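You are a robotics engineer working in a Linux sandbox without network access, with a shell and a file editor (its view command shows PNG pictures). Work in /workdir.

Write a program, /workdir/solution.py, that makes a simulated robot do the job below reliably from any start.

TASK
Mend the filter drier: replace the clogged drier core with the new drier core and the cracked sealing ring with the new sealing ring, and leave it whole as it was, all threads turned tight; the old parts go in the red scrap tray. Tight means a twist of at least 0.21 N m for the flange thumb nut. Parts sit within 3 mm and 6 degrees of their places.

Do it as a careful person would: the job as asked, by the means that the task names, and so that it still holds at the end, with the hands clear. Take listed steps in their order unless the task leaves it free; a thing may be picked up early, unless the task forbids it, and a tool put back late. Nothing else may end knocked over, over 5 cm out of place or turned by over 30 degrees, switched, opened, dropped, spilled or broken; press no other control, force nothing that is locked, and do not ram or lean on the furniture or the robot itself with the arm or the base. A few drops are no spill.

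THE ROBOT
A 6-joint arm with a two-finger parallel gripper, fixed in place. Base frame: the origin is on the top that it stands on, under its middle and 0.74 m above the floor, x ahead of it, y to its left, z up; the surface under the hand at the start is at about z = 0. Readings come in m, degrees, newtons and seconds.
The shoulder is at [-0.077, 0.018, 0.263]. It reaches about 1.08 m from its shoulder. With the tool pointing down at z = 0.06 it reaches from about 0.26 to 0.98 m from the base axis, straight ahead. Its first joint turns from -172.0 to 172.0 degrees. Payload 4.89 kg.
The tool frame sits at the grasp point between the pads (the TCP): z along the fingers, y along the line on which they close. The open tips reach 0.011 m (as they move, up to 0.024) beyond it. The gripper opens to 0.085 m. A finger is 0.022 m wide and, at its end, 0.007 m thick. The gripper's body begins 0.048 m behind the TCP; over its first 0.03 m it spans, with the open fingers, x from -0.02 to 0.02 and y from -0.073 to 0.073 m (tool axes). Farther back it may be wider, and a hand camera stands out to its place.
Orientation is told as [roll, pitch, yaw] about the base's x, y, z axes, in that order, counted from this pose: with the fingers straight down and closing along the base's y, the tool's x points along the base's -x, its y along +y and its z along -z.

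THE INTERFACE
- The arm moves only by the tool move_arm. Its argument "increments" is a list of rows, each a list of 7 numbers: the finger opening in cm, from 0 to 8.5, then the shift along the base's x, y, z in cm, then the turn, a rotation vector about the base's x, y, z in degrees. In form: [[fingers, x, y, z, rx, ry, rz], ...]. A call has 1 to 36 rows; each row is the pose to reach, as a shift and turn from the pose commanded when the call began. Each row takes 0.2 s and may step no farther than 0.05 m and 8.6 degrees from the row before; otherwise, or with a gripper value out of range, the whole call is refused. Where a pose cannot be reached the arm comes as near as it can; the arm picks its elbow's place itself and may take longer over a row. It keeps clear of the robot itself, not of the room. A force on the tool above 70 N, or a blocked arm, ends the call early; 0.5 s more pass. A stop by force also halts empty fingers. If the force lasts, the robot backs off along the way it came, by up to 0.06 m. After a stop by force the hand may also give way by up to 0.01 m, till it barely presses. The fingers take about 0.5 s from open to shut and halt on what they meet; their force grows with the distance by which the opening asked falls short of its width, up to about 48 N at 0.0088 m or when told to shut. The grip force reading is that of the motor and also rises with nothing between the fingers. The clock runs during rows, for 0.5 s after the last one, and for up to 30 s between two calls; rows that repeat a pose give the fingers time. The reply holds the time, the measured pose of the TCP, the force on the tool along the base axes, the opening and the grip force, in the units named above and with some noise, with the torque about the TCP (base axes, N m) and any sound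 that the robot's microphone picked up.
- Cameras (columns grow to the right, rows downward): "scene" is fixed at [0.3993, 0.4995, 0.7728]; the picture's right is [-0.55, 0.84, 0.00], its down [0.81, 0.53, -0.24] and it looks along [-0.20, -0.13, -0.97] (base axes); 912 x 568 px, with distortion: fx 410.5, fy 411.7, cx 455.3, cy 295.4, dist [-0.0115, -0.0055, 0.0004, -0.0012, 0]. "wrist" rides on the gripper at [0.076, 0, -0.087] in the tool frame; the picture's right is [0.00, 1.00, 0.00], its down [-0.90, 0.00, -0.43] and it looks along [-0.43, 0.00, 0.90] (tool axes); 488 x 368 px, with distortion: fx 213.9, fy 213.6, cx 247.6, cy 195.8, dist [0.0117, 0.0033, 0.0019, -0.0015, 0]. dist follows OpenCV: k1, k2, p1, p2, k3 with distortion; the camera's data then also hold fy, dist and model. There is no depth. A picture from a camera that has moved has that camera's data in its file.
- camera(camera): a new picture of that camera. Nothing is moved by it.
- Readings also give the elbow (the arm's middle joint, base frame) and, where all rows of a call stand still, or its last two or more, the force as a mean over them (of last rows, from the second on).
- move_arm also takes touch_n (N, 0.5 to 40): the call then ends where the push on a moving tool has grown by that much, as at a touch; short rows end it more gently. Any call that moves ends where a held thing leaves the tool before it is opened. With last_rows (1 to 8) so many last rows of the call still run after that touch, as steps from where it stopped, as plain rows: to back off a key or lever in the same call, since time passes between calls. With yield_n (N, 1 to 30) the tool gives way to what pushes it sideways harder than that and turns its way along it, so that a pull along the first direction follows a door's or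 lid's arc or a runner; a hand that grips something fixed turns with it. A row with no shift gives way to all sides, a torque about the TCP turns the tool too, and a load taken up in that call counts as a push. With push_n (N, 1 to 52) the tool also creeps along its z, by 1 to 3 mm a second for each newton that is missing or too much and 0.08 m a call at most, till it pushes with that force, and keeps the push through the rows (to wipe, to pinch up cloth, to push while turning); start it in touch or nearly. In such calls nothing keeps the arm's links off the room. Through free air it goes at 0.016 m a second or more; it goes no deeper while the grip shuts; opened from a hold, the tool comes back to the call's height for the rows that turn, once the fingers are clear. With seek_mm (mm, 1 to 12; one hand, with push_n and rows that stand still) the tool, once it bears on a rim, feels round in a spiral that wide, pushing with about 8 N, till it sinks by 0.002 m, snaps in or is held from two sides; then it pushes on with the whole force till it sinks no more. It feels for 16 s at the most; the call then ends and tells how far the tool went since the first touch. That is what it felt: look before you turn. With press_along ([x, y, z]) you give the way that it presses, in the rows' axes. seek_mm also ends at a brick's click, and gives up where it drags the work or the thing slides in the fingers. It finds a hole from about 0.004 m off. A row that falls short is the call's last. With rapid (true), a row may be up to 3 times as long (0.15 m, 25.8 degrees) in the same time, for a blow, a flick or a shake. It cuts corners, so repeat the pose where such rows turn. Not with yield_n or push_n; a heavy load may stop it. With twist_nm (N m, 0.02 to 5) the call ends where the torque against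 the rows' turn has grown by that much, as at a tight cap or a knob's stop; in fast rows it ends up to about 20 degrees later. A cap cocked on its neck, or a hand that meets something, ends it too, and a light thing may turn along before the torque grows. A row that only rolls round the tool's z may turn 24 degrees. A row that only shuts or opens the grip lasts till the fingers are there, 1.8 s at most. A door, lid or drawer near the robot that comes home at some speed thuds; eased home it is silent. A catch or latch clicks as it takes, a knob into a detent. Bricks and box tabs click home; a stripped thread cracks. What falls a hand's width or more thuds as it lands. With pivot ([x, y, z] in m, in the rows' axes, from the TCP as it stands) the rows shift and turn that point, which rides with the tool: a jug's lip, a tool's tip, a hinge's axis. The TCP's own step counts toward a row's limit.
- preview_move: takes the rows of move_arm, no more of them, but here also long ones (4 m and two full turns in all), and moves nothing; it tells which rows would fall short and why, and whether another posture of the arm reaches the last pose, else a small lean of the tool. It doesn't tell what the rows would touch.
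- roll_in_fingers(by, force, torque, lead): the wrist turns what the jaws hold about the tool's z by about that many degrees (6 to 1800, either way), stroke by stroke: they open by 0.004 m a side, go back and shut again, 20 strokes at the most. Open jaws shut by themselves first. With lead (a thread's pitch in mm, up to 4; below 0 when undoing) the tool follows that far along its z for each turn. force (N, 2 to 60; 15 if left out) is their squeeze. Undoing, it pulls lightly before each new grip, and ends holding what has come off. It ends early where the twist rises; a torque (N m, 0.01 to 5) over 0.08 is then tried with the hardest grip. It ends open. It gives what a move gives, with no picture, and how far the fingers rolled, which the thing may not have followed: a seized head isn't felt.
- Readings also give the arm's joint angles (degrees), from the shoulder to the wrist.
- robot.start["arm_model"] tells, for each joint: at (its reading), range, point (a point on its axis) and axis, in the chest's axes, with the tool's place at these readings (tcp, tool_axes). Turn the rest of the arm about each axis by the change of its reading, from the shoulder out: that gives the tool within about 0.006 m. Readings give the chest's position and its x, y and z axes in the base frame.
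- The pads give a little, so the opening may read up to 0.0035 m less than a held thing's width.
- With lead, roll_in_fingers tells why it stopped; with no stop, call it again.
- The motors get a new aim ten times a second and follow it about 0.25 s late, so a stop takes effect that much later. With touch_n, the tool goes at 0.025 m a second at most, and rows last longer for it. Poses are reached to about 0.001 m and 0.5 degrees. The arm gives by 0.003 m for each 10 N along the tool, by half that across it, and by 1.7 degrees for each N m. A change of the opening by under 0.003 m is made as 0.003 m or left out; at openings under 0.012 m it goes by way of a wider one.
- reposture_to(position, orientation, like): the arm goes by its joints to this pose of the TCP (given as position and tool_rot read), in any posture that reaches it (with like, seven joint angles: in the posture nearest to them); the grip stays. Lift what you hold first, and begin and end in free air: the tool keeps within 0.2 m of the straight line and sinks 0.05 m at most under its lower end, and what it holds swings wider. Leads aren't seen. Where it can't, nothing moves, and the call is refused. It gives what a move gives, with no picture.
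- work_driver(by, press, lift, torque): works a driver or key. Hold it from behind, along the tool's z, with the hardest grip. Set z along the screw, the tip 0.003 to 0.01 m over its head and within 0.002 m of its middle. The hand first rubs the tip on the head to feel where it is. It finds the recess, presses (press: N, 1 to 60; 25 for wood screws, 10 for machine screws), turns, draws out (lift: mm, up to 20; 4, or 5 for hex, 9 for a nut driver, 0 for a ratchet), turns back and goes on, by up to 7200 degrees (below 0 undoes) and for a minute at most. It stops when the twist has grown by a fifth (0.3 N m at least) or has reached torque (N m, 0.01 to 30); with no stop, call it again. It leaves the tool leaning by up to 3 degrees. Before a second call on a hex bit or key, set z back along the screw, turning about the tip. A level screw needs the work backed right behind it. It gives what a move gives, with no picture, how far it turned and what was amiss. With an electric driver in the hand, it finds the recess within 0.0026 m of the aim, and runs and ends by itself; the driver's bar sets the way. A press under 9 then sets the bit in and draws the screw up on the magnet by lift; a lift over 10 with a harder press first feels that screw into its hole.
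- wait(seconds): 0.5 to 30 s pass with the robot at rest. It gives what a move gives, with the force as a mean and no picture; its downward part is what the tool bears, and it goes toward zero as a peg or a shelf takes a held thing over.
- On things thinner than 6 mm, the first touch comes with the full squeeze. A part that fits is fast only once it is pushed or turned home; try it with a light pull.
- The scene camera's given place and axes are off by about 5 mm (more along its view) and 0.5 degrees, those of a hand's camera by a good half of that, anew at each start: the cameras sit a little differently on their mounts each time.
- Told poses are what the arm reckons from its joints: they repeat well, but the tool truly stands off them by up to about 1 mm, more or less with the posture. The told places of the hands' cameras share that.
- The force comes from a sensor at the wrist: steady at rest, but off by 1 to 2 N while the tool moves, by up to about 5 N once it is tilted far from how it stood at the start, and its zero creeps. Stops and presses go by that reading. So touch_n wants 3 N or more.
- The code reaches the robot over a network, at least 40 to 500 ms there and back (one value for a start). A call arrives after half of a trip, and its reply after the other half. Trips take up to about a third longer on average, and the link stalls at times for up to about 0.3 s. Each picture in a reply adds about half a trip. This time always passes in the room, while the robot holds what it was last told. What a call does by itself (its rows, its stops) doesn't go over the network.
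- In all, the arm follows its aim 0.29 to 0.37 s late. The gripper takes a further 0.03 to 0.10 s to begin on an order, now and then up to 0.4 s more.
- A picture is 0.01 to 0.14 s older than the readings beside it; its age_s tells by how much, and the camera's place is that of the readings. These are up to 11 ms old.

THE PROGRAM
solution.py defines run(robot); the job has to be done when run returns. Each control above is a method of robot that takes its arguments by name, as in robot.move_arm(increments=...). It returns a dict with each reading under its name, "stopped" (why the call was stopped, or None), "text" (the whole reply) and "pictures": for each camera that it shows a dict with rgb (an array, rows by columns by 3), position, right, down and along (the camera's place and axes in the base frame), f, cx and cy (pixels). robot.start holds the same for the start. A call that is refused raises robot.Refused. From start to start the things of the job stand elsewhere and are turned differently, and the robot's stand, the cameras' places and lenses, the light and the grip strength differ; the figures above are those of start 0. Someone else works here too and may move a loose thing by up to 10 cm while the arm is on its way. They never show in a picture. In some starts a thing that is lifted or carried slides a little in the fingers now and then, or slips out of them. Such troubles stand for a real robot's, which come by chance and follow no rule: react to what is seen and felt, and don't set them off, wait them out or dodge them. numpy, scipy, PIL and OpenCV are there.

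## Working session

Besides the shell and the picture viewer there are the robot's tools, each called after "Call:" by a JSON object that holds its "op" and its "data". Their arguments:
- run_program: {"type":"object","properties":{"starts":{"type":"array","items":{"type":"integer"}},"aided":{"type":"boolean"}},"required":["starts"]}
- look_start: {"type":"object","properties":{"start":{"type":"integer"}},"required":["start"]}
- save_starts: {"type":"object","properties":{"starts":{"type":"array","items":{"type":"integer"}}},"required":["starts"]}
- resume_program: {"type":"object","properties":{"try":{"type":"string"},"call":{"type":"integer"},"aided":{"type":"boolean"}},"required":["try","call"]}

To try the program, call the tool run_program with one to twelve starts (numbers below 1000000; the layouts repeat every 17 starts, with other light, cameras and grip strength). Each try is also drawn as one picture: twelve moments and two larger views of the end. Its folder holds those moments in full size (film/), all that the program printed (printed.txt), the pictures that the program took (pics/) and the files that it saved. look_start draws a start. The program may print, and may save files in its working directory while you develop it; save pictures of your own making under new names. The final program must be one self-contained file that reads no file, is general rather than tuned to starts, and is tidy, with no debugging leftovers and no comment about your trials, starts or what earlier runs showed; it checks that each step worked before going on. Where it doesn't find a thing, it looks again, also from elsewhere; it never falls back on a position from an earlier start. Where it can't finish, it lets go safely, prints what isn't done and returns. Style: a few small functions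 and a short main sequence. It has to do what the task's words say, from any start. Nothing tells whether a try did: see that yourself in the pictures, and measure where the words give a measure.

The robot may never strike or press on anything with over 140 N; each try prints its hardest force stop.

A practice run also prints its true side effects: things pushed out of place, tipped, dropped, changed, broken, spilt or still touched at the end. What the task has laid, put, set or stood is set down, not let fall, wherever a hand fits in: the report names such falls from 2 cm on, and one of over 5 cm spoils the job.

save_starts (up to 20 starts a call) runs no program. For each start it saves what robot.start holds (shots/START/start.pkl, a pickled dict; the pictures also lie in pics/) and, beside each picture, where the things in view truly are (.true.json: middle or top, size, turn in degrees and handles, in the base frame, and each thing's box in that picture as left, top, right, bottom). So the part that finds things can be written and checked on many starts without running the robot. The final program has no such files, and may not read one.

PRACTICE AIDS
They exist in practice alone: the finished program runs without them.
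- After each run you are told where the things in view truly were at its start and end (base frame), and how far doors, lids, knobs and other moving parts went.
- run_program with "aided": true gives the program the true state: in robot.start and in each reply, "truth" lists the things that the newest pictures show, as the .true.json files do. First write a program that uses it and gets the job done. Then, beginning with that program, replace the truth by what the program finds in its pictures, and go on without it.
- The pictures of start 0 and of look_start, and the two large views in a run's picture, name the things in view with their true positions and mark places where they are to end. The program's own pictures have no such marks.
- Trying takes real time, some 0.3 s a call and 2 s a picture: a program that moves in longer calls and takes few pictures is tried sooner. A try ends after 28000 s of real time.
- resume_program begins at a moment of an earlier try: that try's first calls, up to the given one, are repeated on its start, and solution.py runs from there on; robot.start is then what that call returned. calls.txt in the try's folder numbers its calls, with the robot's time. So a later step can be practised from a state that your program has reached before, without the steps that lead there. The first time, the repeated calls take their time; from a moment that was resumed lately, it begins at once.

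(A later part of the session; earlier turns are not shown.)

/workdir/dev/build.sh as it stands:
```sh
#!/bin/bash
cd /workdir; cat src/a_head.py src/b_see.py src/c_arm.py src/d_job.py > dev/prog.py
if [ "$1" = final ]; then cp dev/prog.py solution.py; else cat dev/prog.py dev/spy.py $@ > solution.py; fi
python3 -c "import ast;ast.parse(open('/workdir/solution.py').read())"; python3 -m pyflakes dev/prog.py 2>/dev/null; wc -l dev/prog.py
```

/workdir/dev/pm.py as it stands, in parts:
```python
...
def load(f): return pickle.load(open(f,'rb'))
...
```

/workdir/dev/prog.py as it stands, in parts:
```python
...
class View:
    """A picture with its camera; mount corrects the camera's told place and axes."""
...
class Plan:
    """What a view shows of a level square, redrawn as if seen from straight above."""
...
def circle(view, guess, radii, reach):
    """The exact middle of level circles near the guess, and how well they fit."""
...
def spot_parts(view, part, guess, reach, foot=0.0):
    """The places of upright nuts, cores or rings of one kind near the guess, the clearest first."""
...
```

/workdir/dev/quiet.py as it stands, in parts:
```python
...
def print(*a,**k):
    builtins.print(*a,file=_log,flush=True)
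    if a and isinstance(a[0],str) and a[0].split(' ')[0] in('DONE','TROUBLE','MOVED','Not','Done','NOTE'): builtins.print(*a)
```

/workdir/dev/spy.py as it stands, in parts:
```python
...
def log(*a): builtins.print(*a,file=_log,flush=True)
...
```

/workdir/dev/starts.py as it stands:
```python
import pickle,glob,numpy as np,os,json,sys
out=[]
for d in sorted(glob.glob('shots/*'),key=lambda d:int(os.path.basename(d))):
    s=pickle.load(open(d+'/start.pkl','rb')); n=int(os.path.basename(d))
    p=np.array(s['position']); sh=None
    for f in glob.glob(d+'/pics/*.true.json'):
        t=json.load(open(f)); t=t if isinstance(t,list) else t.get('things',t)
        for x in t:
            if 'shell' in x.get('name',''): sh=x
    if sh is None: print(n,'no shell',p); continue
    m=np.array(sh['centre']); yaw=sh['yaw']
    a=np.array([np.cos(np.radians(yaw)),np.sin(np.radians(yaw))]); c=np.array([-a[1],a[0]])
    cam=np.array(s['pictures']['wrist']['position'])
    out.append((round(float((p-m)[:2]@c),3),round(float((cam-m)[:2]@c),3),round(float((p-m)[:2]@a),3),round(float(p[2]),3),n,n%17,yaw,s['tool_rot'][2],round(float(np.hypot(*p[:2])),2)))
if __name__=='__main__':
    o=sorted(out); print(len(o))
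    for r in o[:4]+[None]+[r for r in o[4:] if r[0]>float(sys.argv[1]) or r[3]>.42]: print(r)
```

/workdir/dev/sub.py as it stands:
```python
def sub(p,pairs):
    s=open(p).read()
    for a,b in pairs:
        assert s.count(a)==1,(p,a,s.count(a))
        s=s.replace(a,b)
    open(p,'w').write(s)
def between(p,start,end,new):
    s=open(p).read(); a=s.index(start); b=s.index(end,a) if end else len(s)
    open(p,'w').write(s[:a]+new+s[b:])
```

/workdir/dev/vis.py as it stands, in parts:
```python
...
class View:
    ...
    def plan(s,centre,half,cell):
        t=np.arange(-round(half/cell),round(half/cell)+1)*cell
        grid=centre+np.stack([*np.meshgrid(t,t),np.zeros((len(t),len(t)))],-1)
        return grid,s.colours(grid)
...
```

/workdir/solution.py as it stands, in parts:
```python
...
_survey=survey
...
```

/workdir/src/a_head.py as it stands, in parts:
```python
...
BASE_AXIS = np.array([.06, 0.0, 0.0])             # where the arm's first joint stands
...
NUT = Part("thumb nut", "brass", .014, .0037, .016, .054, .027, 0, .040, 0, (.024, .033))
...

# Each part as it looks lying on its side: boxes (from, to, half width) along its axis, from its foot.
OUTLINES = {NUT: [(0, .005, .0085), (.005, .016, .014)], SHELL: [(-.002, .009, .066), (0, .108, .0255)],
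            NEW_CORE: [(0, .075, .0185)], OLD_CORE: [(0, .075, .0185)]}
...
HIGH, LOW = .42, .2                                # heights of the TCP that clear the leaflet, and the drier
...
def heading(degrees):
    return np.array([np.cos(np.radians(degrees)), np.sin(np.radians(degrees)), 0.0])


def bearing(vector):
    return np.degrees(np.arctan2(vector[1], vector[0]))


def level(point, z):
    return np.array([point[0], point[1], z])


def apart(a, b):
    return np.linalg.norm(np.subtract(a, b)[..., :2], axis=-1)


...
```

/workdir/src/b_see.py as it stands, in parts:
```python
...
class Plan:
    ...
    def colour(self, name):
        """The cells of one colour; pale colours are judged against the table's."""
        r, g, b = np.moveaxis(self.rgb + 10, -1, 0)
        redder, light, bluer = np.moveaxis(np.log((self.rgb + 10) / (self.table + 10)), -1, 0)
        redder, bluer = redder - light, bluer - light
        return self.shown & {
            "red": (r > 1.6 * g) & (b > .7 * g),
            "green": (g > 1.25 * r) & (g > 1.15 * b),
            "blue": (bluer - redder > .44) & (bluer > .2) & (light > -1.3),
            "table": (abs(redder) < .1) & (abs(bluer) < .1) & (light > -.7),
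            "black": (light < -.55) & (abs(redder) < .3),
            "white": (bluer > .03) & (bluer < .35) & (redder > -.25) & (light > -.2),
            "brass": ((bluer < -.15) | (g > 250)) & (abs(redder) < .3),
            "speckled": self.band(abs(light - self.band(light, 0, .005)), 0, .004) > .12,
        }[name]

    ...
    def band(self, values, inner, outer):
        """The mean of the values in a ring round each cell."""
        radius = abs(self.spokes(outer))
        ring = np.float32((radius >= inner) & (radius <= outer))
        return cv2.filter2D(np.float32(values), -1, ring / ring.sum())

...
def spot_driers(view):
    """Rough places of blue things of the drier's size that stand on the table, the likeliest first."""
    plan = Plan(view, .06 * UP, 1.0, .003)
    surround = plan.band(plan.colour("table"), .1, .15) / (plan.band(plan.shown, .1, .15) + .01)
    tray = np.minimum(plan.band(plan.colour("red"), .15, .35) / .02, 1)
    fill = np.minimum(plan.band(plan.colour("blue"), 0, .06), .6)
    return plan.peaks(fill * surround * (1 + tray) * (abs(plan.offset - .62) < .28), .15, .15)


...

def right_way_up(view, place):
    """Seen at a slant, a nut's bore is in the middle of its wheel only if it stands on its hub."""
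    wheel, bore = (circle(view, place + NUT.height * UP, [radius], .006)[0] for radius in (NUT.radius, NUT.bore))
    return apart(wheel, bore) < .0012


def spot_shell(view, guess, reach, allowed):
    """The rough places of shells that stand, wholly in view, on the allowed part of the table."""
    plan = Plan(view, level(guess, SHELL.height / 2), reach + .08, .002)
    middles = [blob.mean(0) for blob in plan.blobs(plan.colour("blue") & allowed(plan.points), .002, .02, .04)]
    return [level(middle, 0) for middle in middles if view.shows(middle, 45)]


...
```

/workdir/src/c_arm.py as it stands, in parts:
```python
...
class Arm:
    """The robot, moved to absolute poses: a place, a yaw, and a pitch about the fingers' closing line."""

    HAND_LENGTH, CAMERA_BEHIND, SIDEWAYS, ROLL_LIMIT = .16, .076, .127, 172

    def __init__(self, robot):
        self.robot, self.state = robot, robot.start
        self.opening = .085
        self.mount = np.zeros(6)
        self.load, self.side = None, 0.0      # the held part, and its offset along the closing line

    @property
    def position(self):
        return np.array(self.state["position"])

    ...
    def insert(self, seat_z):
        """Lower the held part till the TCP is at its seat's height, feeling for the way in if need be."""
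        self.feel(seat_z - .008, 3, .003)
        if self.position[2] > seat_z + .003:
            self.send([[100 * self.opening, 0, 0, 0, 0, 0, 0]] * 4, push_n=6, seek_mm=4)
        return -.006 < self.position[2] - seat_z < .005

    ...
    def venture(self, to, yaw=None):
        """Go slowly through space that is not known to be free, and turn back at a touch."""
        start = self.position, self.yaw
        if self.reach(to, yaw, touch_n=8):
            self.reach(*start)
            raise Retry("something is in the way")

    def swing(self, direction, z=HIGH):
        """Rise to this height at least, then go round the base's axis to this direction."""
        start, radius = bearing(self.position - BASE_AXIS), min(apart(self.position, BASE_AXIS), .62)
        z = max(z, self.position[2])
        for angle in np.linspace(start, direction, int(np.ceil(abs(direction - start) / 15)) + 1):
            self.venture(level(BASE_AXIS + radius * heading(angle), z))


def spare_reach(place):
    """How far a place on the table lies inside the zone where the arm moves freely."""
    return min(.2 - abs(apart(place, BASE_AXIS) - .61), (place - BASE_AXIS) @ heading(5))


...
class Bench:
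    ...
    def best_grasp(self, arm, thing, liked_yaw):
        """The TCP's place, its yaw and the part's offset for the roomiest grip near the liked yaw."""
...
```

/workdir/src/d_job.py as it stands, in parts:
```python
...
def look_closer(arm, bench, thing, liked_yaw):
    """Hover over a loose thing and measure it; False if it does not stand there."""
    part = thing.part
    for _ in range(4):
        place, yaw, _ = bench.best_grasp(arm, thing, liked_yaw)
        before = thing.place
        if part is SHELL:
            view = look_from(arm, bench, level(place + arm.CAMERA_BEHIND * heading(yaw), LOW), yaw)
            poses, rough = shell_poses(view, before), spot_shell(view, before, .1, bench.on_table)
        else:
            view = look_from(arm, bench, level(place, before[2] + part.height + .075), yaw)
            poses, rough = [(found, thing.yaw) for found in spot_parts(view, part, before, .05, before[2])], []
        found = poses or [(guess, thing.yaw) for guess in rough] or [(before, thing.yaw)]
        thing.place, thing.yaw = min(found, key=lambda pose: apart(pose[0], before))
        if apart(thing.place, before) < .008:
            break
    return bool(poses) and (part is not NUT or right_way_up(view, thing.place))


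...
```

```bash
cd /workdir && grep -h -A12 leaflet shots/306/pics/000_scene.true.json | tr -d ' \n' | cut -c1-600; echo; cat > dev/nutup.py <<'EOF'
import sys,glob,pickle,numpy as np,re,os
sys.path.insert(0,'dev'); import prog as P
D=[]
for f in sorted(glob.glob('runs/0[34]*/p*_look_closer.pkl')+glob.glob('runs/0[34]*/p*_pick_up.pkl')):
    d=pickle.load(open(f,'rb'))
    if 'nut' not in d['tag'] or d['mount'] is None: continue
    nuts=[t for t in d['truth'] or [] if 'nut' in t['name'] and P.apart(t['centre'],d['pos'])<.012]
    v=P.View(d['pic'],d['mount'])
    pl=P.spot_parts(v,P.NUT,np.array(d['pos']),.012,0)
    if not pl: continue
    D.append((f,d,pl[0],nuts[0]['tilt'] if nuts else None))
pickle.dump(D,open('/tmp/nuts.pk','wb'))
for f,d,p,t in D:
    v=P.View(d['pic'],d['mount'])
    (w,fw),(b,fb)=(P.circle(v,p+P.NUT.height*P.UP,[r],.006) for r in (P.NUT.radius,P.NUT.bore))
    if t!=0 or P.apart(w,b)>.0007: print(f,t,round(d['pos'][2],3),round(P.apart(w,b)*1000,2),round((b-w)@P.heading(d['rot'][2])*1000,2),round(fw,2),round(fb,2))
print(len(D))
EOF
python3 dev/nutup.py
```

```text
{"time_s":0.0,"things":[{"name":"newdriercore","centre":[0.262,0.361,0.038],"size":[0.037,0.037,0.075],"yaw":111.0,"tilt":0,"foot_top_z":[0.0,0.075],"box":[200,544,256,593]},{"name":"newsealingring","centre":[0.019,0.611,0.004],"size":[0.055,0.055,0.008],"yaw":176.0,"tilt":0,"foot_top_z":[0.0,0.008],"box":[405,395,435,424]},{"name":"driershell","centre":[0.17,0.59,0.103],"size":[0.136,0.063,0.118],"yaw":90.0,"tilt":0,"foot_top_z":[0.044,0.162],"box":[361,438,449,507]},{"name":"flangethumbnut","centre":[0.17,0.534,0.058],"size":[0.028,0.028,0.016],"yaw":90.0,"tilt":0,"foot_top_z":[0.05,0.066],"

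runs/032_start1/p373_look_closer.pkl None 0.092 0.52 0.35 0.37 0.26
runs/032_start1/p375_pick_up.pkl None 0.055 3.76 3.69 0.42 0.33
runs/032_start1/p512_look_closer.pkl 180 0.091 1.7 1.54 0.76 0.43
runs/032_start11/p407_look_closer.pkl 180 0.092 5.59 -5.59 0.6 0.21
runs/032_start11/p469_look_closer.pkl None 0.091 0.18 -0.03 0.46 0.53
runs/032_start11/p471_pick_up.pkl None 0.057 0.26 -0.23 0.43 0.46
runs/032_start11/p510_look_closer.pkl None 0.091 1.85 1.68 0.46 0.43
runs/032_start203/p257_look_closer.pkl None 0.091 3.83 3.81 0.51 0.3
runs/032_start204/p463_look_closer.pkl None 0.091 2.09 1.8 0.55 0.43
runs/032_start204/p524_look_closer.pkl None 0.091 0.39 -0.29 0.45 0.65
runs/032_start204/p526_pick_up.pkl None 0.056 0.35 -0.35 0.37 0.58
runs/032_start204/p613_look_closer.pkl None 0.091 0.11 0.08 0.74 0.77
runs/032_start204/p615_pick_up.pkl None 0.056 0.2 0.15 0.7 0.67
runs/032_start205/p629_look_closer.pkl 180 0.091 1.45 1.35 0.61 0.4
runs/032_start37/p378_look_closer.pkl 0 0.091 0.71 -0.31 0.39 0.58
runs/032_start37/p426_look_closer.pkl 180 0.091 1.62 1.48 0.68 0.43
runs/032_start40/p442_look_closer.pkl None 0.091 1.42 1.41 0.69 0.46
runs/033_start207/p209_look_closer.pkl 0 0.091 0.94 0.94 0.41 0.72
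runs/033_start208/p230_look_closer.pkl 0 0.091 0.92 0.91 0.43 0.52
runs/033_start208/p233_pick_up.pkl 0 0.055 0.99 0.37 0.52 0.15
runs/033_start211/p217_look_closer.pkl 0 0.091 0.82 0.81 0.34 0.5
runs/033_start217/p246_pick_up.pkl 0 0.056 0.71 -0.01 0.37 0.67
runs/034_start227/p235_look_closer.pkl 180 0.091 1.49 1.21 0.48 0.34
runs/035_start218/p239_look_closer.pkl 0 0.091 1.22 0.81 0.39 0.83
runs/035_start218/p261_look_closer.pkl 180 0.091 0.94 0.88 0.51 0.28
runs/035_start218/p264_pick_up.pkl 180 0.057 3.11 3.06 0.58 0.5
runs/035_start218/p276_look_closer.pkl 180 0.091 5.53 5.5 0.44 0.65
runs/035_start226/p371_look_closer.pkl 180 0.092 3.1 2.97 0.57 0.37
runs/035_start228/p368_look_closer.pkl 180 0.158 2.46 2.21 0.64 0.38
runs/035_start232/p347_pick_up.pkl 0 0.056 5.55 5.55 0.27 0.48
runs/035_start232/p360_look_closer.pkl None 0.091 1.16 0.98 0.55 0.31
runs/035_start232/p363_pick_up.pkl None 0.056 4.45 4.43 0.5 0.3
runs/035_start232/p375_look_closer.pkl None 0.091 1.25 0.97 0.55 0.31
runs/035_start234/p276_look_closer.pkl 180 0.092 1.63 1.63 0.52 0.39
runs/035_start234/p328_look_closer.pkl 0 0.091 0.71 -0.54 0.35 0.62
runs/041_start104/p260_look_closer.pkl None 0.091 1.45 1.3 0.58 0.4
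runs/041_start104/p375_look_closer.pkl None 0.091 1.66 1.37 0.67 0.38
runs/041_start416/p256_look_closer.pkl 0 0.092 0.88 -0.86 0.35 0.62
229
```

```bash
cd /workdir && python3 - <<'EOF'
import sys,glob,pickle,numpy as np,cv2,json
sys.path.insert(0,'dev'); import prog as P
print([x for x in json.load(open('shots/306/pics/000_scene.true.json'))['things'] if 'leaflet' in x['name']])
L="""032_start1/p512_look_closer 032_start11/p407_look_closer 032_start205/p629_look_closer 034_start227/p235_look_closer 035_start218/p261_look_closer 035_start218/p276_look_closer 035_start226/p371_look_closer 035_start232/p360_look_closer 
041_start104/p260_look_closer 035_start234/p276_look_closer 032_start37/p426_look_closer 032_start203/p257_look_closer 032_start1/p373_look_closer 032_start1/p375_pick_up 035_start218/p264_pick_up 035_start232/p363_pick_up
032_start37/p378_look_closer 033_start207/p209_look_closer 033_start208/p230_look_closer 033_start211/p217_look_closer 035_start218/p239_look_closer 041_start416/p256_look_closer 035_start232/p347_pick_up 033_start208/p233_pick_up""".split()
L+=[f[5:-4] for f in sorted(glob.glob('runs/041_start104/p3[012]*_look_*.pkl'))]
W=np.zeros((190*4,190*8,3),np.uint8)
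for i,f in enumerate(L):
    d=pickle.load(open(f'runs/{f}.pkl','rb')); v=P.View(d['pic'],d['mount'])
    p=P.spot_parts(v,P.NUT,np.array(d['pos']),.09,0)[0]
    pl=P.Plan(v,p+.016*P.UP,.0235,.00025); im=np.ascontiguousarray(np.uint8(pl.rgb))
    cv2.putText(im,f.replace('_start',' ')[:17],(2,12),0,.4,(255,0,0)); W[190*(i//8):190*(i//8)+189,190*(i%8):190*(i%8)+189]=im
cv2.imwrite('m1.png',W[...,::-1])
EOF
```

```text
[{'name': 'drier leaflet', 'centre': [-0.194, 0.59, 0.243], 'size': [0.42, 0.193, 0.265], 'yaw': 90.0, 'tilt': 0, 'foot_top_z': [0.11, 0.375], 'box': [279, 165, 511, 332]}]Traceback (most recent call last):
  File "<stdin>", line 11, in <module>
IndexError: list index out of range
```

View /workdir/m1.png

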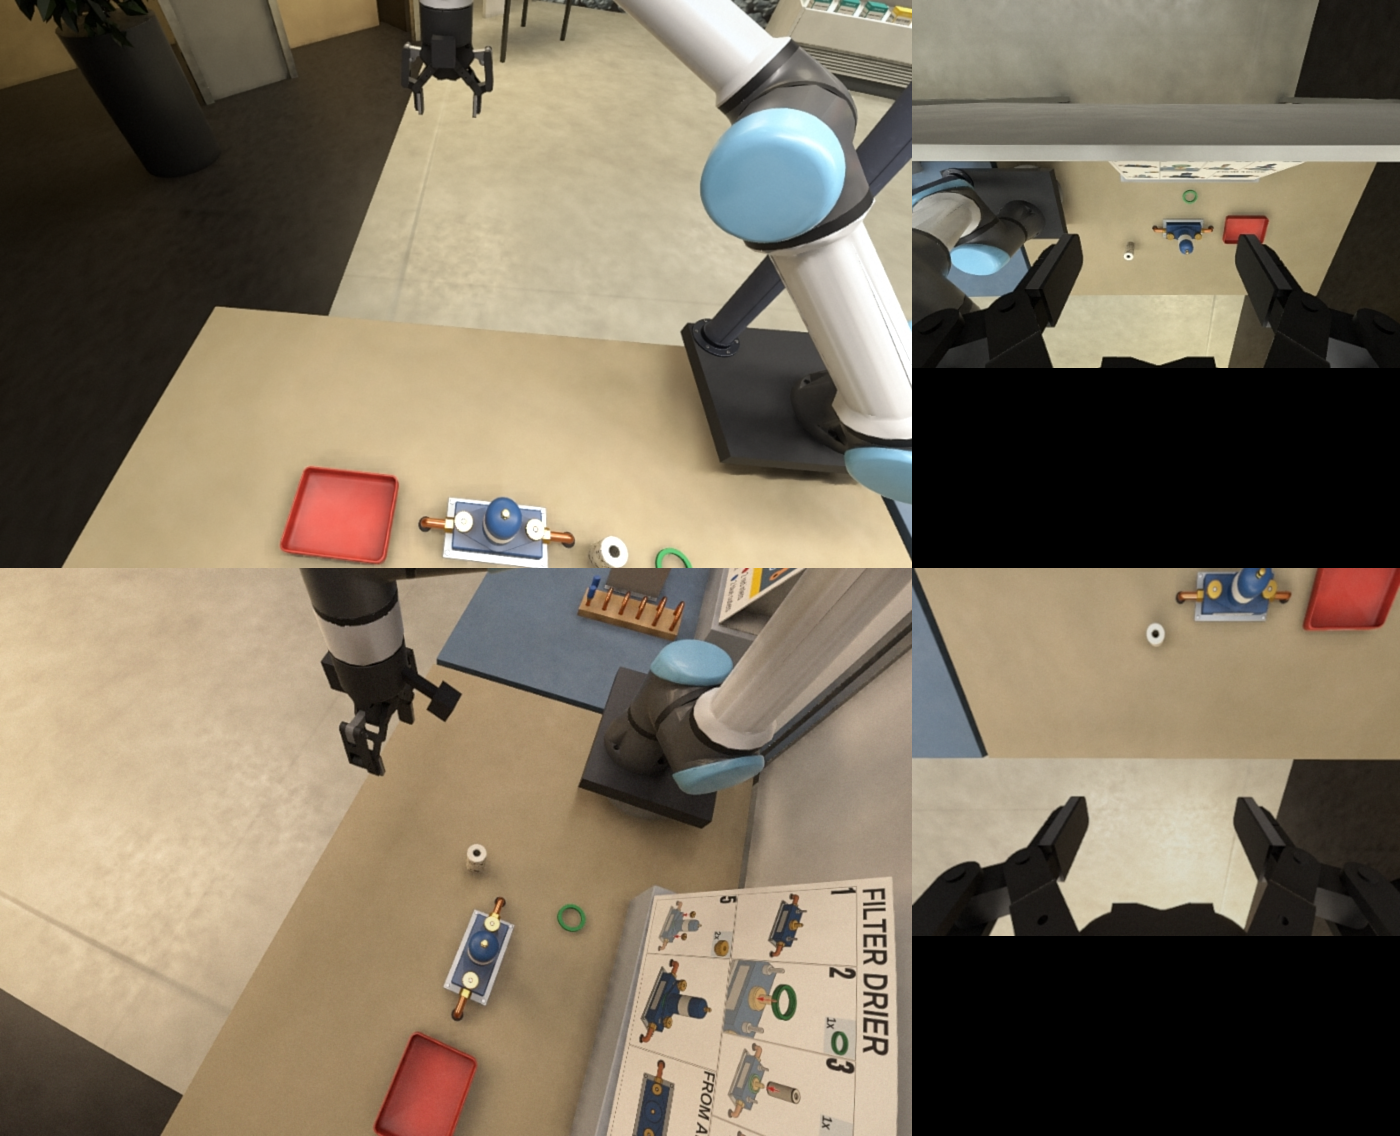

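```bash
cd /workdir && python3 - <<'EOF'
import sys,glob,pickle,numpy as np,cv2,json
sys.path.insert(0,'dev'); import prog as P
L="""032_start1/p512_look_closer 032_start11/p407_look_closer 032_start205/p629_look_closer 034_start227/p235_look_closer 035_start218/p261_look_closer 035_start218/p276_look_closer 035_start226/p371_look_closer 035_start232/p360_look_closer 
041_start104/p260_look_closer 035_start234/p276_look_closer 032_start37/p426_look_closer 032_start203/p257_look_closer 032_start1/p373_look_closer 032_start1/p375_pick_up 035_start218/p264_pick_up 035_start232/p363_pick_up
032_start37/p378_look_closer 033_start207/p209_look_closer 033_start208/p230_look_closer 033_start211/p217_look_closer 035_start218/p239_look_closer 041_start416/p256_look_closer 035_start232/p347_pick_up 033_start208/p233_pick_up""".split()
L+=[f[5:-4] for f in sorted(glob.glob('runs/041_start104/p3[012]*_look_*.pkl'))+sorted(glob.glob('runs/041_start104/p43*_[lp]*.pkl'))]
W=np.zeros((190*4,190*8,3),np.uint8)
for i,f in enumerate(L):
    d=pickle.load(open(f'runs/{f}.pkl','rb')); v=P.View(d['pic'],d['mount'])
    p=P.spot_parts(v,P.NUT,np.array(d['pos']),.09,0)
    if not p: print('none in',f)
    p=p[0] if p else P.level(d['pos'],0)
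    pl=P.Plan(v,p+.016*P.UP,.0235,.00025); im=np.ascontiguousarray(np.uint8(pl.rgb))
    cv2.putText(im,f.replace('_start',' ')[:17],(2,12),0,.4,(255,0,0)); W[190*(i//8):190*(i//8)+189,190*(i%8):190*(i%8)+189]=im
cv2.imwrite('m2.png',W[...,::-1])
EOF
```

```text
none in 041_start104/p318_look_closer
```

View /workdir/m2.png

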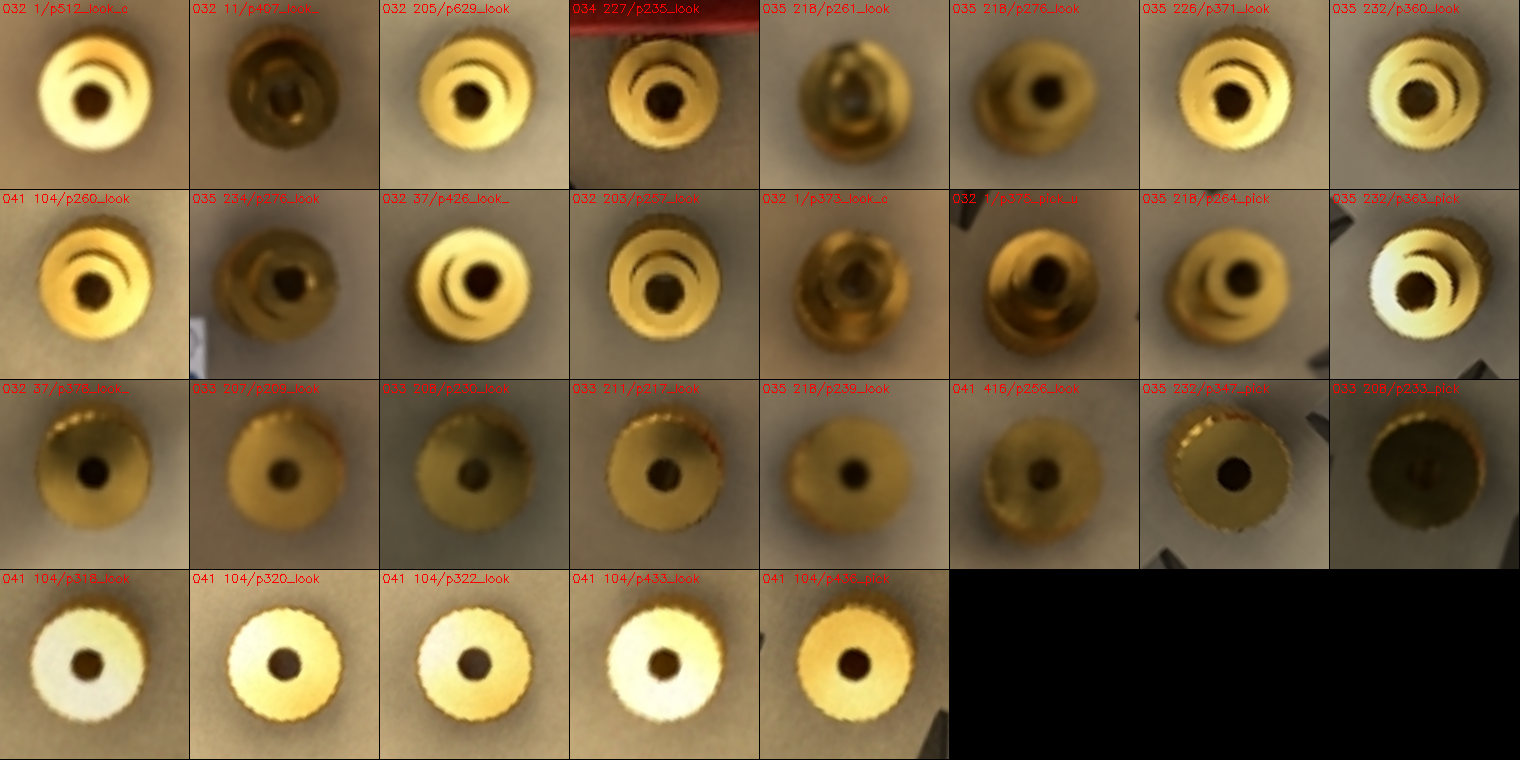

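```bash
cd /workdir && cat > /tmp/f.py <<'EOF'
import sys,glob,pickle,numpy as np,cv2
sys.path.insert(0,'dev'); import prog as P
D=pickle.load(open('/tmp/nuts.pk','rb'))
UP='032_start11/p469 032_start11/p471 032_start204/p524 032_start204/p526 032_start204/p613 032_start204/p615'.split()
R=[]
for f,d,p,t in D:
    up=t==0 or any(u in f for u in UP)
    v=P.View(d['pic'],d['mount']); top=p+.016*P.UP
    (w,fw),(b,fb)=(P.circle(v,top,[r],.006) for r in (.014,.0037))
    wide=P.circle(v,top,[.0047],.004)[1]-P.circle(v,top,[.0037],.004)[1]
    hub=P.circle(v,top,[.0085],.003)[1]
    pl=P.Plan(v,top,.016,.0004); L=np.log(pl.rgb[...,1]+10); 
    hp=abs(cv2.GaussianBlur(L,(0,0),1)-cv2.GaussianBlur(L,(0,0),2))
    near=((pl.points-top)@(v.eye-top)>0)
    ann=(pl.offset>.0065)&(pl.offset<.011)
    lap=np.sqrt((hp[ann]**2).mean())
    g=cv2.GaussianBlur(L,(0,0),1); gy,gx=np.gradient(g); o=(pl.points-top)[...,:2]/(pl.offset[...,None]+1e-9); rad=gx*o[...,0]+gy*o[...,1]
    rr=np.sqrt((rad[ann]**2).mean()); edge=rad[(pl.offset>.003)&(pl.offset<.0045)].mean()
    R.append((up,'pick' in f,f,P.apart(w,b)*1000,wide,hub,lap,rr,rr/max(edge,.01)))
for k,n in enumerate('offset wide hub lap rr rel'.split()):
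  for pk in (False,True):
    u=sorted(r[3+k] for r in R if r[0] and r[1]==pk); dn=sorted(r[3+k] for r in R if not r[0] and r[1]==pk)
    print(n,pk,'up',len(u),np.round([np.median(u)]+u[-4:],3),'down',len(dn),np.round(dn[:5]+[np.median(dn)],3))
EOF
python3 /tmp/f.py
```

```text
offset False up 106 [0.256 0.877 0.919 0.94  1.221] down 19 [0.516 0.941 1.16  1.253 1.421 1.629]
offset True up 101 [0.306 0.661 0.711 0.987 5.555] down 3 [3.109 3.762 4.448 3.762]
wide False up 106 [-0.24  -0.061 -0.044 -0.038 -0.002] down 19 [0.003 0.011 0.013 0.073 0.151 0.26 ]
wide True up 101 [-0.21  -0.036 -0.035  0.003  0.012] down 3 [0.134 0.26  0.293 0.26 ]
hub False up 106 [0.052 0.101 0.106 0.11  0.126] down 19 [0.176 0.182 0.188 0.202 0.21  0.232]
hub True up 101 [0.046 0.128 0.13  0.136 0.162] down 3 [0.204 0.233 0.256 0.233]
lap False up 106 [0.003 0.008 0.008 0.008 0.011] down 19 [0.016 0.02  0.027 0.029 0.03  0.041]
lap True up 101 [0.004 0.011 0.013 0.016 0.016] down 3 [0.03  0.04  0.093 0.04 ]
rr False up 106 [0.007 0.019 0.019 0.02  0.023] down 19 [0.029 0.035 0.04  0.042 0.051 0.068]
rr True up 101 [0.009 0.023 0.025 0.028 0.03 ] down 3 [0.064 0.075 0.148 0.075]
rel False up 106 [0.024 0.113 0.142 0.143 0.159] down 19 [0.168 0.186 0.29  0.342 0.395 0.488]
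rel True up 101 [0.031 0.178 0.197 0.223 0.444] down 3 [0.645 0.776 1.15  0.776]
```

```bash
cd /workdir && python3 - <<'EOF'
import json,glob
for n in (8,110,127,416,433,450):
  for f in glob.glob(f'shots/{n}/pics/*.true.json'):
    print(n,[(x['centre'],x['yaw']) for x in json.load(open(f))['things'] if 'leaflet' in x['name']])
EOF
cat >> /tmp/f.py <<'EOF'
for a in (0,.1,.2,.3,.5):
    u=sorted(r[5]+a*r[4] for r in R if r[0] and not r[1]); dn=sorted(r[5]+a*r[4] for r in R if not r[0] and not r[1]); print(a,np.round(u[-3:],3),np.round(dn[:3],3),np.std(u).round(3))
EOF
python3 /tmp/f.py | tail -5
cat > /tmp/e.py <<'EOF'
import sys; sys.path.insert(0,'dev')
from sub import sub, between
between('src/c_arm.py',"    def swing(","def spare_reach(",'''    def swing(self, direction, z=HIGH):
        """Rise toward this height as far as the arm reaches, then go round the base's axis to this direction."""
        start, radius = bearing(self.position - BASE_AXIS), apart(self.position, BASE_AXIS)
        z = min(z, np.sqrt(max(self.REACH ** 2 - radius ** 2, 0)))
        if z > self.position[2]:
            self.venture(level(self.position, z))
        z = self.position[2]
        for angle in np.linspace(start, direction, int(np.ceil(abs(direction - start) / 15)) + 1)[1:]:
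            self.venture(level(BASE_AXIS + radius * heading(angle), z))


''')
sub('src/c_arm.py',[("HAND_LENGTH, CAMERA_BEHIND, SIDEWAYS, ROLL_LIMIT = .16, .076, .127, 172","REACH, HAND_LENGTH, CAMERA_BEHIND, SIDEWAYS, ROLL_LIMIT = .9, .16, .076, .127, 172")])
sub('src/b_see.py',[('((bluer < -.15) | (g > 250))','((bluer < -.15) | (light > .35) | (g > 250))'),
('''"""Rough places of blue things of the drier's size that stand on the table, the likeliest first."""''','''"""Rough places of blue things of the drier's size on the table; those beside the red tray come first."""'''),
('''plan.band(plan.colour("red"), .15, .35) / .02, 1)''','''plan.band(plan.colour("red"), .21, .3) / .04, 1)'''),
('''(1 + tray) * (abs(plan.offset - .62) < .28), .15, .15)''','''(1 + 3 * tray) * (abs(plan.offset - .62) < .28), .2, .15)''')])
between('src/b_see.py',"def right_way_up(","def spot_shell(",'''def right_way_up(view, place):
    """Seen at a slant, an upright nut shows a plain face, and an upturned one the edge of its hub."""
    return circle(view, place + NUT.height * UP, [NUT_HUB], .003)[1] < .15


''')
sub('src/a_head.py',[("(0, .005, .0085)","(0, .005, NUT_HUB)"),
("\n# Each part as it looks lying","NUT_HUB = .0085                                    # radius of the hub under a nut's wheel\n\n# Each part as it looks lying")])
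sub('src/d_job.py',[("""    for _ in range(4):
        place, yaw, _ = bench.best_grasp(arm, thing, liked_yaw)
""","""    for turn in (0, 30, -30, 0):
        place, yaw, _ = bench.best_grasp(arm, thing, liked_yaw + turn)
"""),("        if apart(thing.place, before) < .008:","        if poses and apart(thing.place, before) < .008:")])
EOF
python3 /tmp/e.py && dev/build.sh
```

```text
8 []
8 []
110 [([-0.14, 0.542, 0.243], 92.0)]
110 [([-0.14, 0.542, 0.243], 92.0)]
127 []
127 []
416 []
416 []
433 [([-0.14, 0.542, 0.243], 92.0)]
433 [([-0.14, 0.542, 0.243], 92.0)]
450 [([-0.14, 0.542, 0.243], 92.0)]
450 [([-0.14, 0.542, 0.243], 92.0)]
0 [0.106 0.11  0.126] [0.176 0.182 0.188] 0.027
0.1 [0.081 0.095 0.109] [0.184 0.191 0.212] 0.029
0.2 [0.072 0.079 0.092] [0.185 0.206 0.213] 0.034
0.3 [0.064 0.072 0.075] [0.186 0.214 0.221] 0.041
0.5 [0.046 0.048 0.071] [0.189 0.216 0.252] 0.057
1118 dev/prog.py
```

```bash
cd /workdir && cat > /tmp/e.py <<'EOF'
import sys; sys.path.insert(0,'dev')
from sub import sub, between
between('src/b_see.py',"def right_way_up(","def spot_shell(",'''def right_way_up(view, place):
    """Seen at a slant, an upturned nut shows the edge of its hub and the wider mouth of its bore."""
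    hub, mouth, bore = (circle(view, place + NUT.height * UP, [radius], .003)[1]
                        for radius in (NUT_HUB, NUT.bore + .001, NUT.bore))
    return hub + .3 * (mouth - bore) < .13


''')
EOF
python3 /tmp/e.py && dev/build.sh && cp runs/036_start300/solution.py /tmp/oldprog.py && cat > /tmp/g.py <<'EOF'
import sys,glob,pickle,numpy as np,cv2,re,os
sys.path[:0]=['dev','/tmp']; import prog as P, oldprog as O
from multiprocessing import Pool
cv2.setNumThreads(1)
D=pickle.load(open('/tmp/nuts.pk','rb'))
UP='032_start11/p469 032_start11/p471 032_start204/p524 032_start204/p526 032_start204/p613 032_start204/p615'.split()
print('wrong side:',[f for f,d,p,t in D if 'closer' in f and P.right_way_up(P.View(d['pic'],d['mount']),p)!=(t==0 or any(u in f for u in UP))])
def g(f):
    d=pickle.load(open(f,'rb')); c=P.level(d['pos'],0); r=.4 if 'survey' in f else .05
    a=P.spot_parts(P.View(d['pic'],d['mount']),P.NUT,c,r); b=O.spot_parts(O.View(d['pic'],d['mount']),O.NUT,c,r)
    T=[t['centre'] for t in d['truth'] or [] if 'nut' in t['name'] and t['tilt'] in (0,180)]
    if len(a)!=len(b): return f,len(b),len(a),[round(min([P.apart(x,t) for t in T]+[1]),3) for x in a]
    if r<.1 and not a and any(P.apart(t,c)<.03 for t in T): return f,'missed'
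F=sorted(glob.glob('runs/041*/p*_survey.pkl')+glob.glob('runs/033*/p*_survey.pkl')+glob.glob('runs/03[2-5]*/p*_look_closer.pkl')+glob.glob('runs/041*/p*_look_closer.pkl')); print(len(F))
with Pool(2) as p:
    for r in p.map(g,F):
        if r: print(r)
EOF
time python3 /tmp/g.py
```

```text
1120 dev/prog.py
wrong side: []
749
('runs/032_start1/p458_look_closer.pkl', 0, 1, [np.float64(0.001)])
('runs/033_start206/p053_survey.pkl', 0, 1, [np.float64(0.001)])
('runs/033_start206/p186_survey.pkl', 1, 2, [np.float64(0.001), np.float64(0.002)])
('runs/033_start207/p051_survey.pkl', 0, 1, [np.float64(0.002)])
('runs/033_start207/p125_survey.pkl', 2, 3, [np.float64(0.002), np.float64(0.0), np.float64(0.143)])
('runs/033_start207/p164_survey.pkl', 2, 3, [np.float64(0.002), np.float64(0.001), np.float64(0.143)])
('runs/033_start211/p051_survey.pkl', 0, 1, [np.float64(0.002)])
('runs/033_start211/p107_survey.pkl', 1, 2, [np.float64(0.002), np.float64(0.001)])
('runs/033_start211/p122_survey.pkl', 2, 3, [np.float64(0.003), np.float64(0.002), np.float64(0.143)])
('runs/033_start211/p143_survey.pkl', 2, 3, [np.float64(0.002), np.float64(0.002), np.float64(0.142)])
('runs/033_start211/p167_survey.pkl', 2, 3, [np.float64(0.003), np.float64(0.002), np.float64(0.142)])
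('runs/033_start211/p188_survey.pkl', 1, 2, [np.float64(0.003), np.float64(0.002)])
('runs/033_start211/p210_survey.pkl', 1, 2, [np.float64(0.003), np.float64(0.002)])
('runs/033_start213/p053_survey.pkl', 0, 1, [np.float64(0.001)])
('runs/033_start213/p094_survey.pkl', 1, 2, [np.float64(0.001), np.float64(0.001)])
('runs/033_start213/p097_survey.pkl', 1, 2, [np.float64(0.002), np.float64(0.002)])
('runs/033_start213/p142_survey.pkl', 2, 3, [np.float64(0.001), np.float64(0.001), np.float64(0.143)])
('runs/033_start213/p145_survey.pkl', 2, 3, [np.float64(0.002), np.float64(0.002), np.float64(0.135)])
('runs/033_start213/p157_survey.pkl', 2, 3, [np.float64(0.002), np.float64(0.002), np.float64(0.134)])
('runs/033_start215/p165_survey.pkl', 2, 3, [np.float64(0.002), np.float64(0.002), np.float64(0.133)])
('runs/033_start215/p188_survey.pkl', 1, 2, [np.float64(0.002), np.float64(0.002)])
('runs/033_start216/p102_survey.pkl', 1, 2, [np.float64(0.001), np.float64(0.001)])
('runs/033_start216/p120_survey.pkl', 2, 3, [np.float64(0.001), np.float64(0.001), np.float64(0.133)])
('runs/033_start216/p123_survey.pkl', 2, 3, [np.float64(0.0), np.float64(0.0), np.float64(0.144)])
('runs/033_start216/p159_survey.pkl', 2, 3, [np.float64(0.001), np.float64(0.001), np.float64(0.143)])
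('runs/033_start216/p162_survey.pkl', 2, 3, [np.float64(0.0), np.float64(0.0), np.float64(0.134)])
('runs/033_start216/p182_survey.pkl', 1, 2, [np.float64(0.0), np.float64(0.0)])
('runs/033_start216/p185_survey.pkl', 1, 2, [np.float64(0.001), np.float64(0.001)])
('runs/041_start102/p086_survey.pkl', 1, 2, [np.float64(0.001), np.float64(0.002)])
('runs/041_start102/p108_survey.pkl', 1, 2, [np.float64(0.001), np.float64(0.002)])
('runs/041_start102/p209_survey.pkl', 1, 2, [np.float64(0.002), np.float64(0.001)])
('runs/041_start104/p102_survey.pkl', 1, 2, [np.float64(0.002), np.float64(0.002)])
('runs/041_start104/p318_look_closer.pkl', 0, 1, [np.float64(0.001)])
('runs/041_start310/p103_survey.pkl', 0, 2, [np.float64(0.001), np.float64(0.001)])
('runs/041_start310/p204_survey.pkl', 0, 2, [np.float64(0.001), np.float64(0.001)])
('runs/041_start310/p234_survey.pkl', 0, 2, [np.float64(0.001), np.float64(0.001)])
('runs/041_start416/p110_survey.pkl', 1, 2, [np.float64(0.001), np.float64(0.001)])
('runs/041_start416/p129_survey.pkl', 1, 2, [np.float64(0.001), np.float64(0.001)])
('runs/041_start416/p151_survey.pkl', 2, 3, [np.float64(0.001), np.float64(0.001), np.float64(0.141)])
('runs/041_start416/p168_survey.pkl', 2, 3, [np.float64(0.001), np.float64(0.001), np.float64(0.14)])
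('runs/041_start416/p186_survey.pkl', 2, 3, [np.float64(0.001), np.float64(0.001), np.float64(0.141)])
real	1m51.630s
user	3m15.174s
sys	0m17.882s
```

```bash
cd /workdir && python3 - <<'EOF'
import sys,glob,pickle,numpy as np,cv2,json
sys.path.insert(0,'dev'); import prog as P
L="033_start207/p125 033_start211/p122 033_start213/p145 033_start215/p165 033_start216/p120 041_start416/p151".split()
W=np.zeros((201,201*6,3),np.uint8)
for i,f in enumerate(L):
    d=pickle.load(open(f'runs/{f}_survey.pkl','rb')); v=P.View(d['pic'],d['mount'])
    p=P.spot_parts(v,P.NUT,np.array(d['pos']),.4,0)[2]
    print(min((round(P.apart(t['centre'],p),3),t['name']) for t in d['truth'] if 'centre' in t),[round(P.circle(v,q+.016*P.UP,(.014,.0037),.002)[1],2) for q in P.spot_parts(v,P.NUT,np.array(d['pos']),.4,0)],[round(P.circle(v,q+.016*P.UP,(.014,),.002)[1],2) for q in P.spot_parts(v,P.NUT,np.array(d['pos']),.4,0)])
    W[:,201*i:201*i+201]=P.Plan(v,p+.016*P.UP,.06,.0006).rgb
cv2.imwrite('m2.png',W[...,::-1])
EOF
```

```text
(np.float64(0.014), 'cracked sealing ring') [np.float64(0.79), np.float64(0.62), np.float64(0.32)] [np.float64(0.82), np.float64(0.56), np.float64(0.48)]
(np.float64(0.013), 'cracked sealing ring') [np.float64(0.71), np.float64(0.52), np.float64(0.25)] [np.float64(0.71), np.float64(0.45), np.float64(0.4)]
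(np.float64(0.135), 'flange thumb nut') [np.float64(0.66), np.float64(0.82), np.float64(0.31)] [np.float64(0.62), np.float64(0.84), np.float64(0.48)]
(np.float64(0.012), 'new sealing ring') [np.float64(0.76), np.float64(0.55), np.float64(0.26)] [np.float64(0.75), np.float64(0.45), np.float64(0.42)]
(np.float64(0.013), 'cracked sealing ring') [np.float64(0.77), np.float64(0.59), np.float64(0.28)] [np.float64(0.76), np.float64(0.52), np.float64(0.46)]
(np.float64(0.014), 'cracked sealing ring') [np.float64(0.79), np.float64(0.78), np.float64(0.28)] [np.float64(0.8), np.float64(0.8), np.float64(0.45)]
```

View /workdir/m2.png

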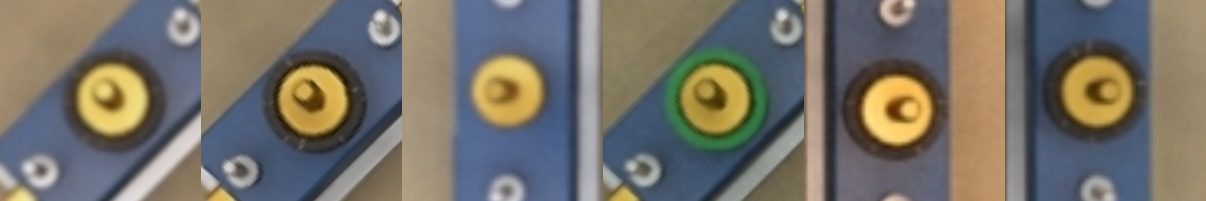

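```bash
cd /workdir && echo "STEPS.clear()" > dev/p5.py && dev/build.sh dev/p5.py && python3 - <<'EOF'
import sys; sys.path.insert(0,'dev'); sys.argv=['x','.2']
import starts,pickle
o=sorted((pickle.load(open(f'shots/{r[4]}/start.pkl','rb'))['joint angles'][0],r[4],r[8],r[3]) for r in starts.out); print(o[:22])
EOF
```

```text
1120 dev/prog.py
[(-125.1, 455, 0.78, 0.447), (-123.9, 43, 0.78, 0.447), (-123.2, 40, 0.78, 0.447), (-121.0, 129, 0.78, 0.448), (-114.5, 434, 0.57, 0.368), (-113.2, 431, 0.78, 0.382), (-113.0, 112, 0.78, 0.388), (-109.4, 418, 0.46, 0.357), (-109.4, 435, 0.48, 0.4), (-108.2, 10, 0.54, 0.379), (-107.2, 448, 0.5, 0.382), (-105.8, 132, 0.56, 0.402), (-103.1, 421, 0.54, 0.443), (-100.8, 458, 0.56, 0.426), (-99.7, 108, 0.51, 0.402), (-98.7, 401, 0.6, 0.407), (-98.7, 404, 0.55, 0.379), (-97.4, 400, 0.43, 0.407), (-96.3, 451, 0.61, 0.397), (-94.1, 118, 0.56, 0.424), (-94.0, 402, 0.43, 0.352), (-94.0, 452, 0.44, 0.345)]
```

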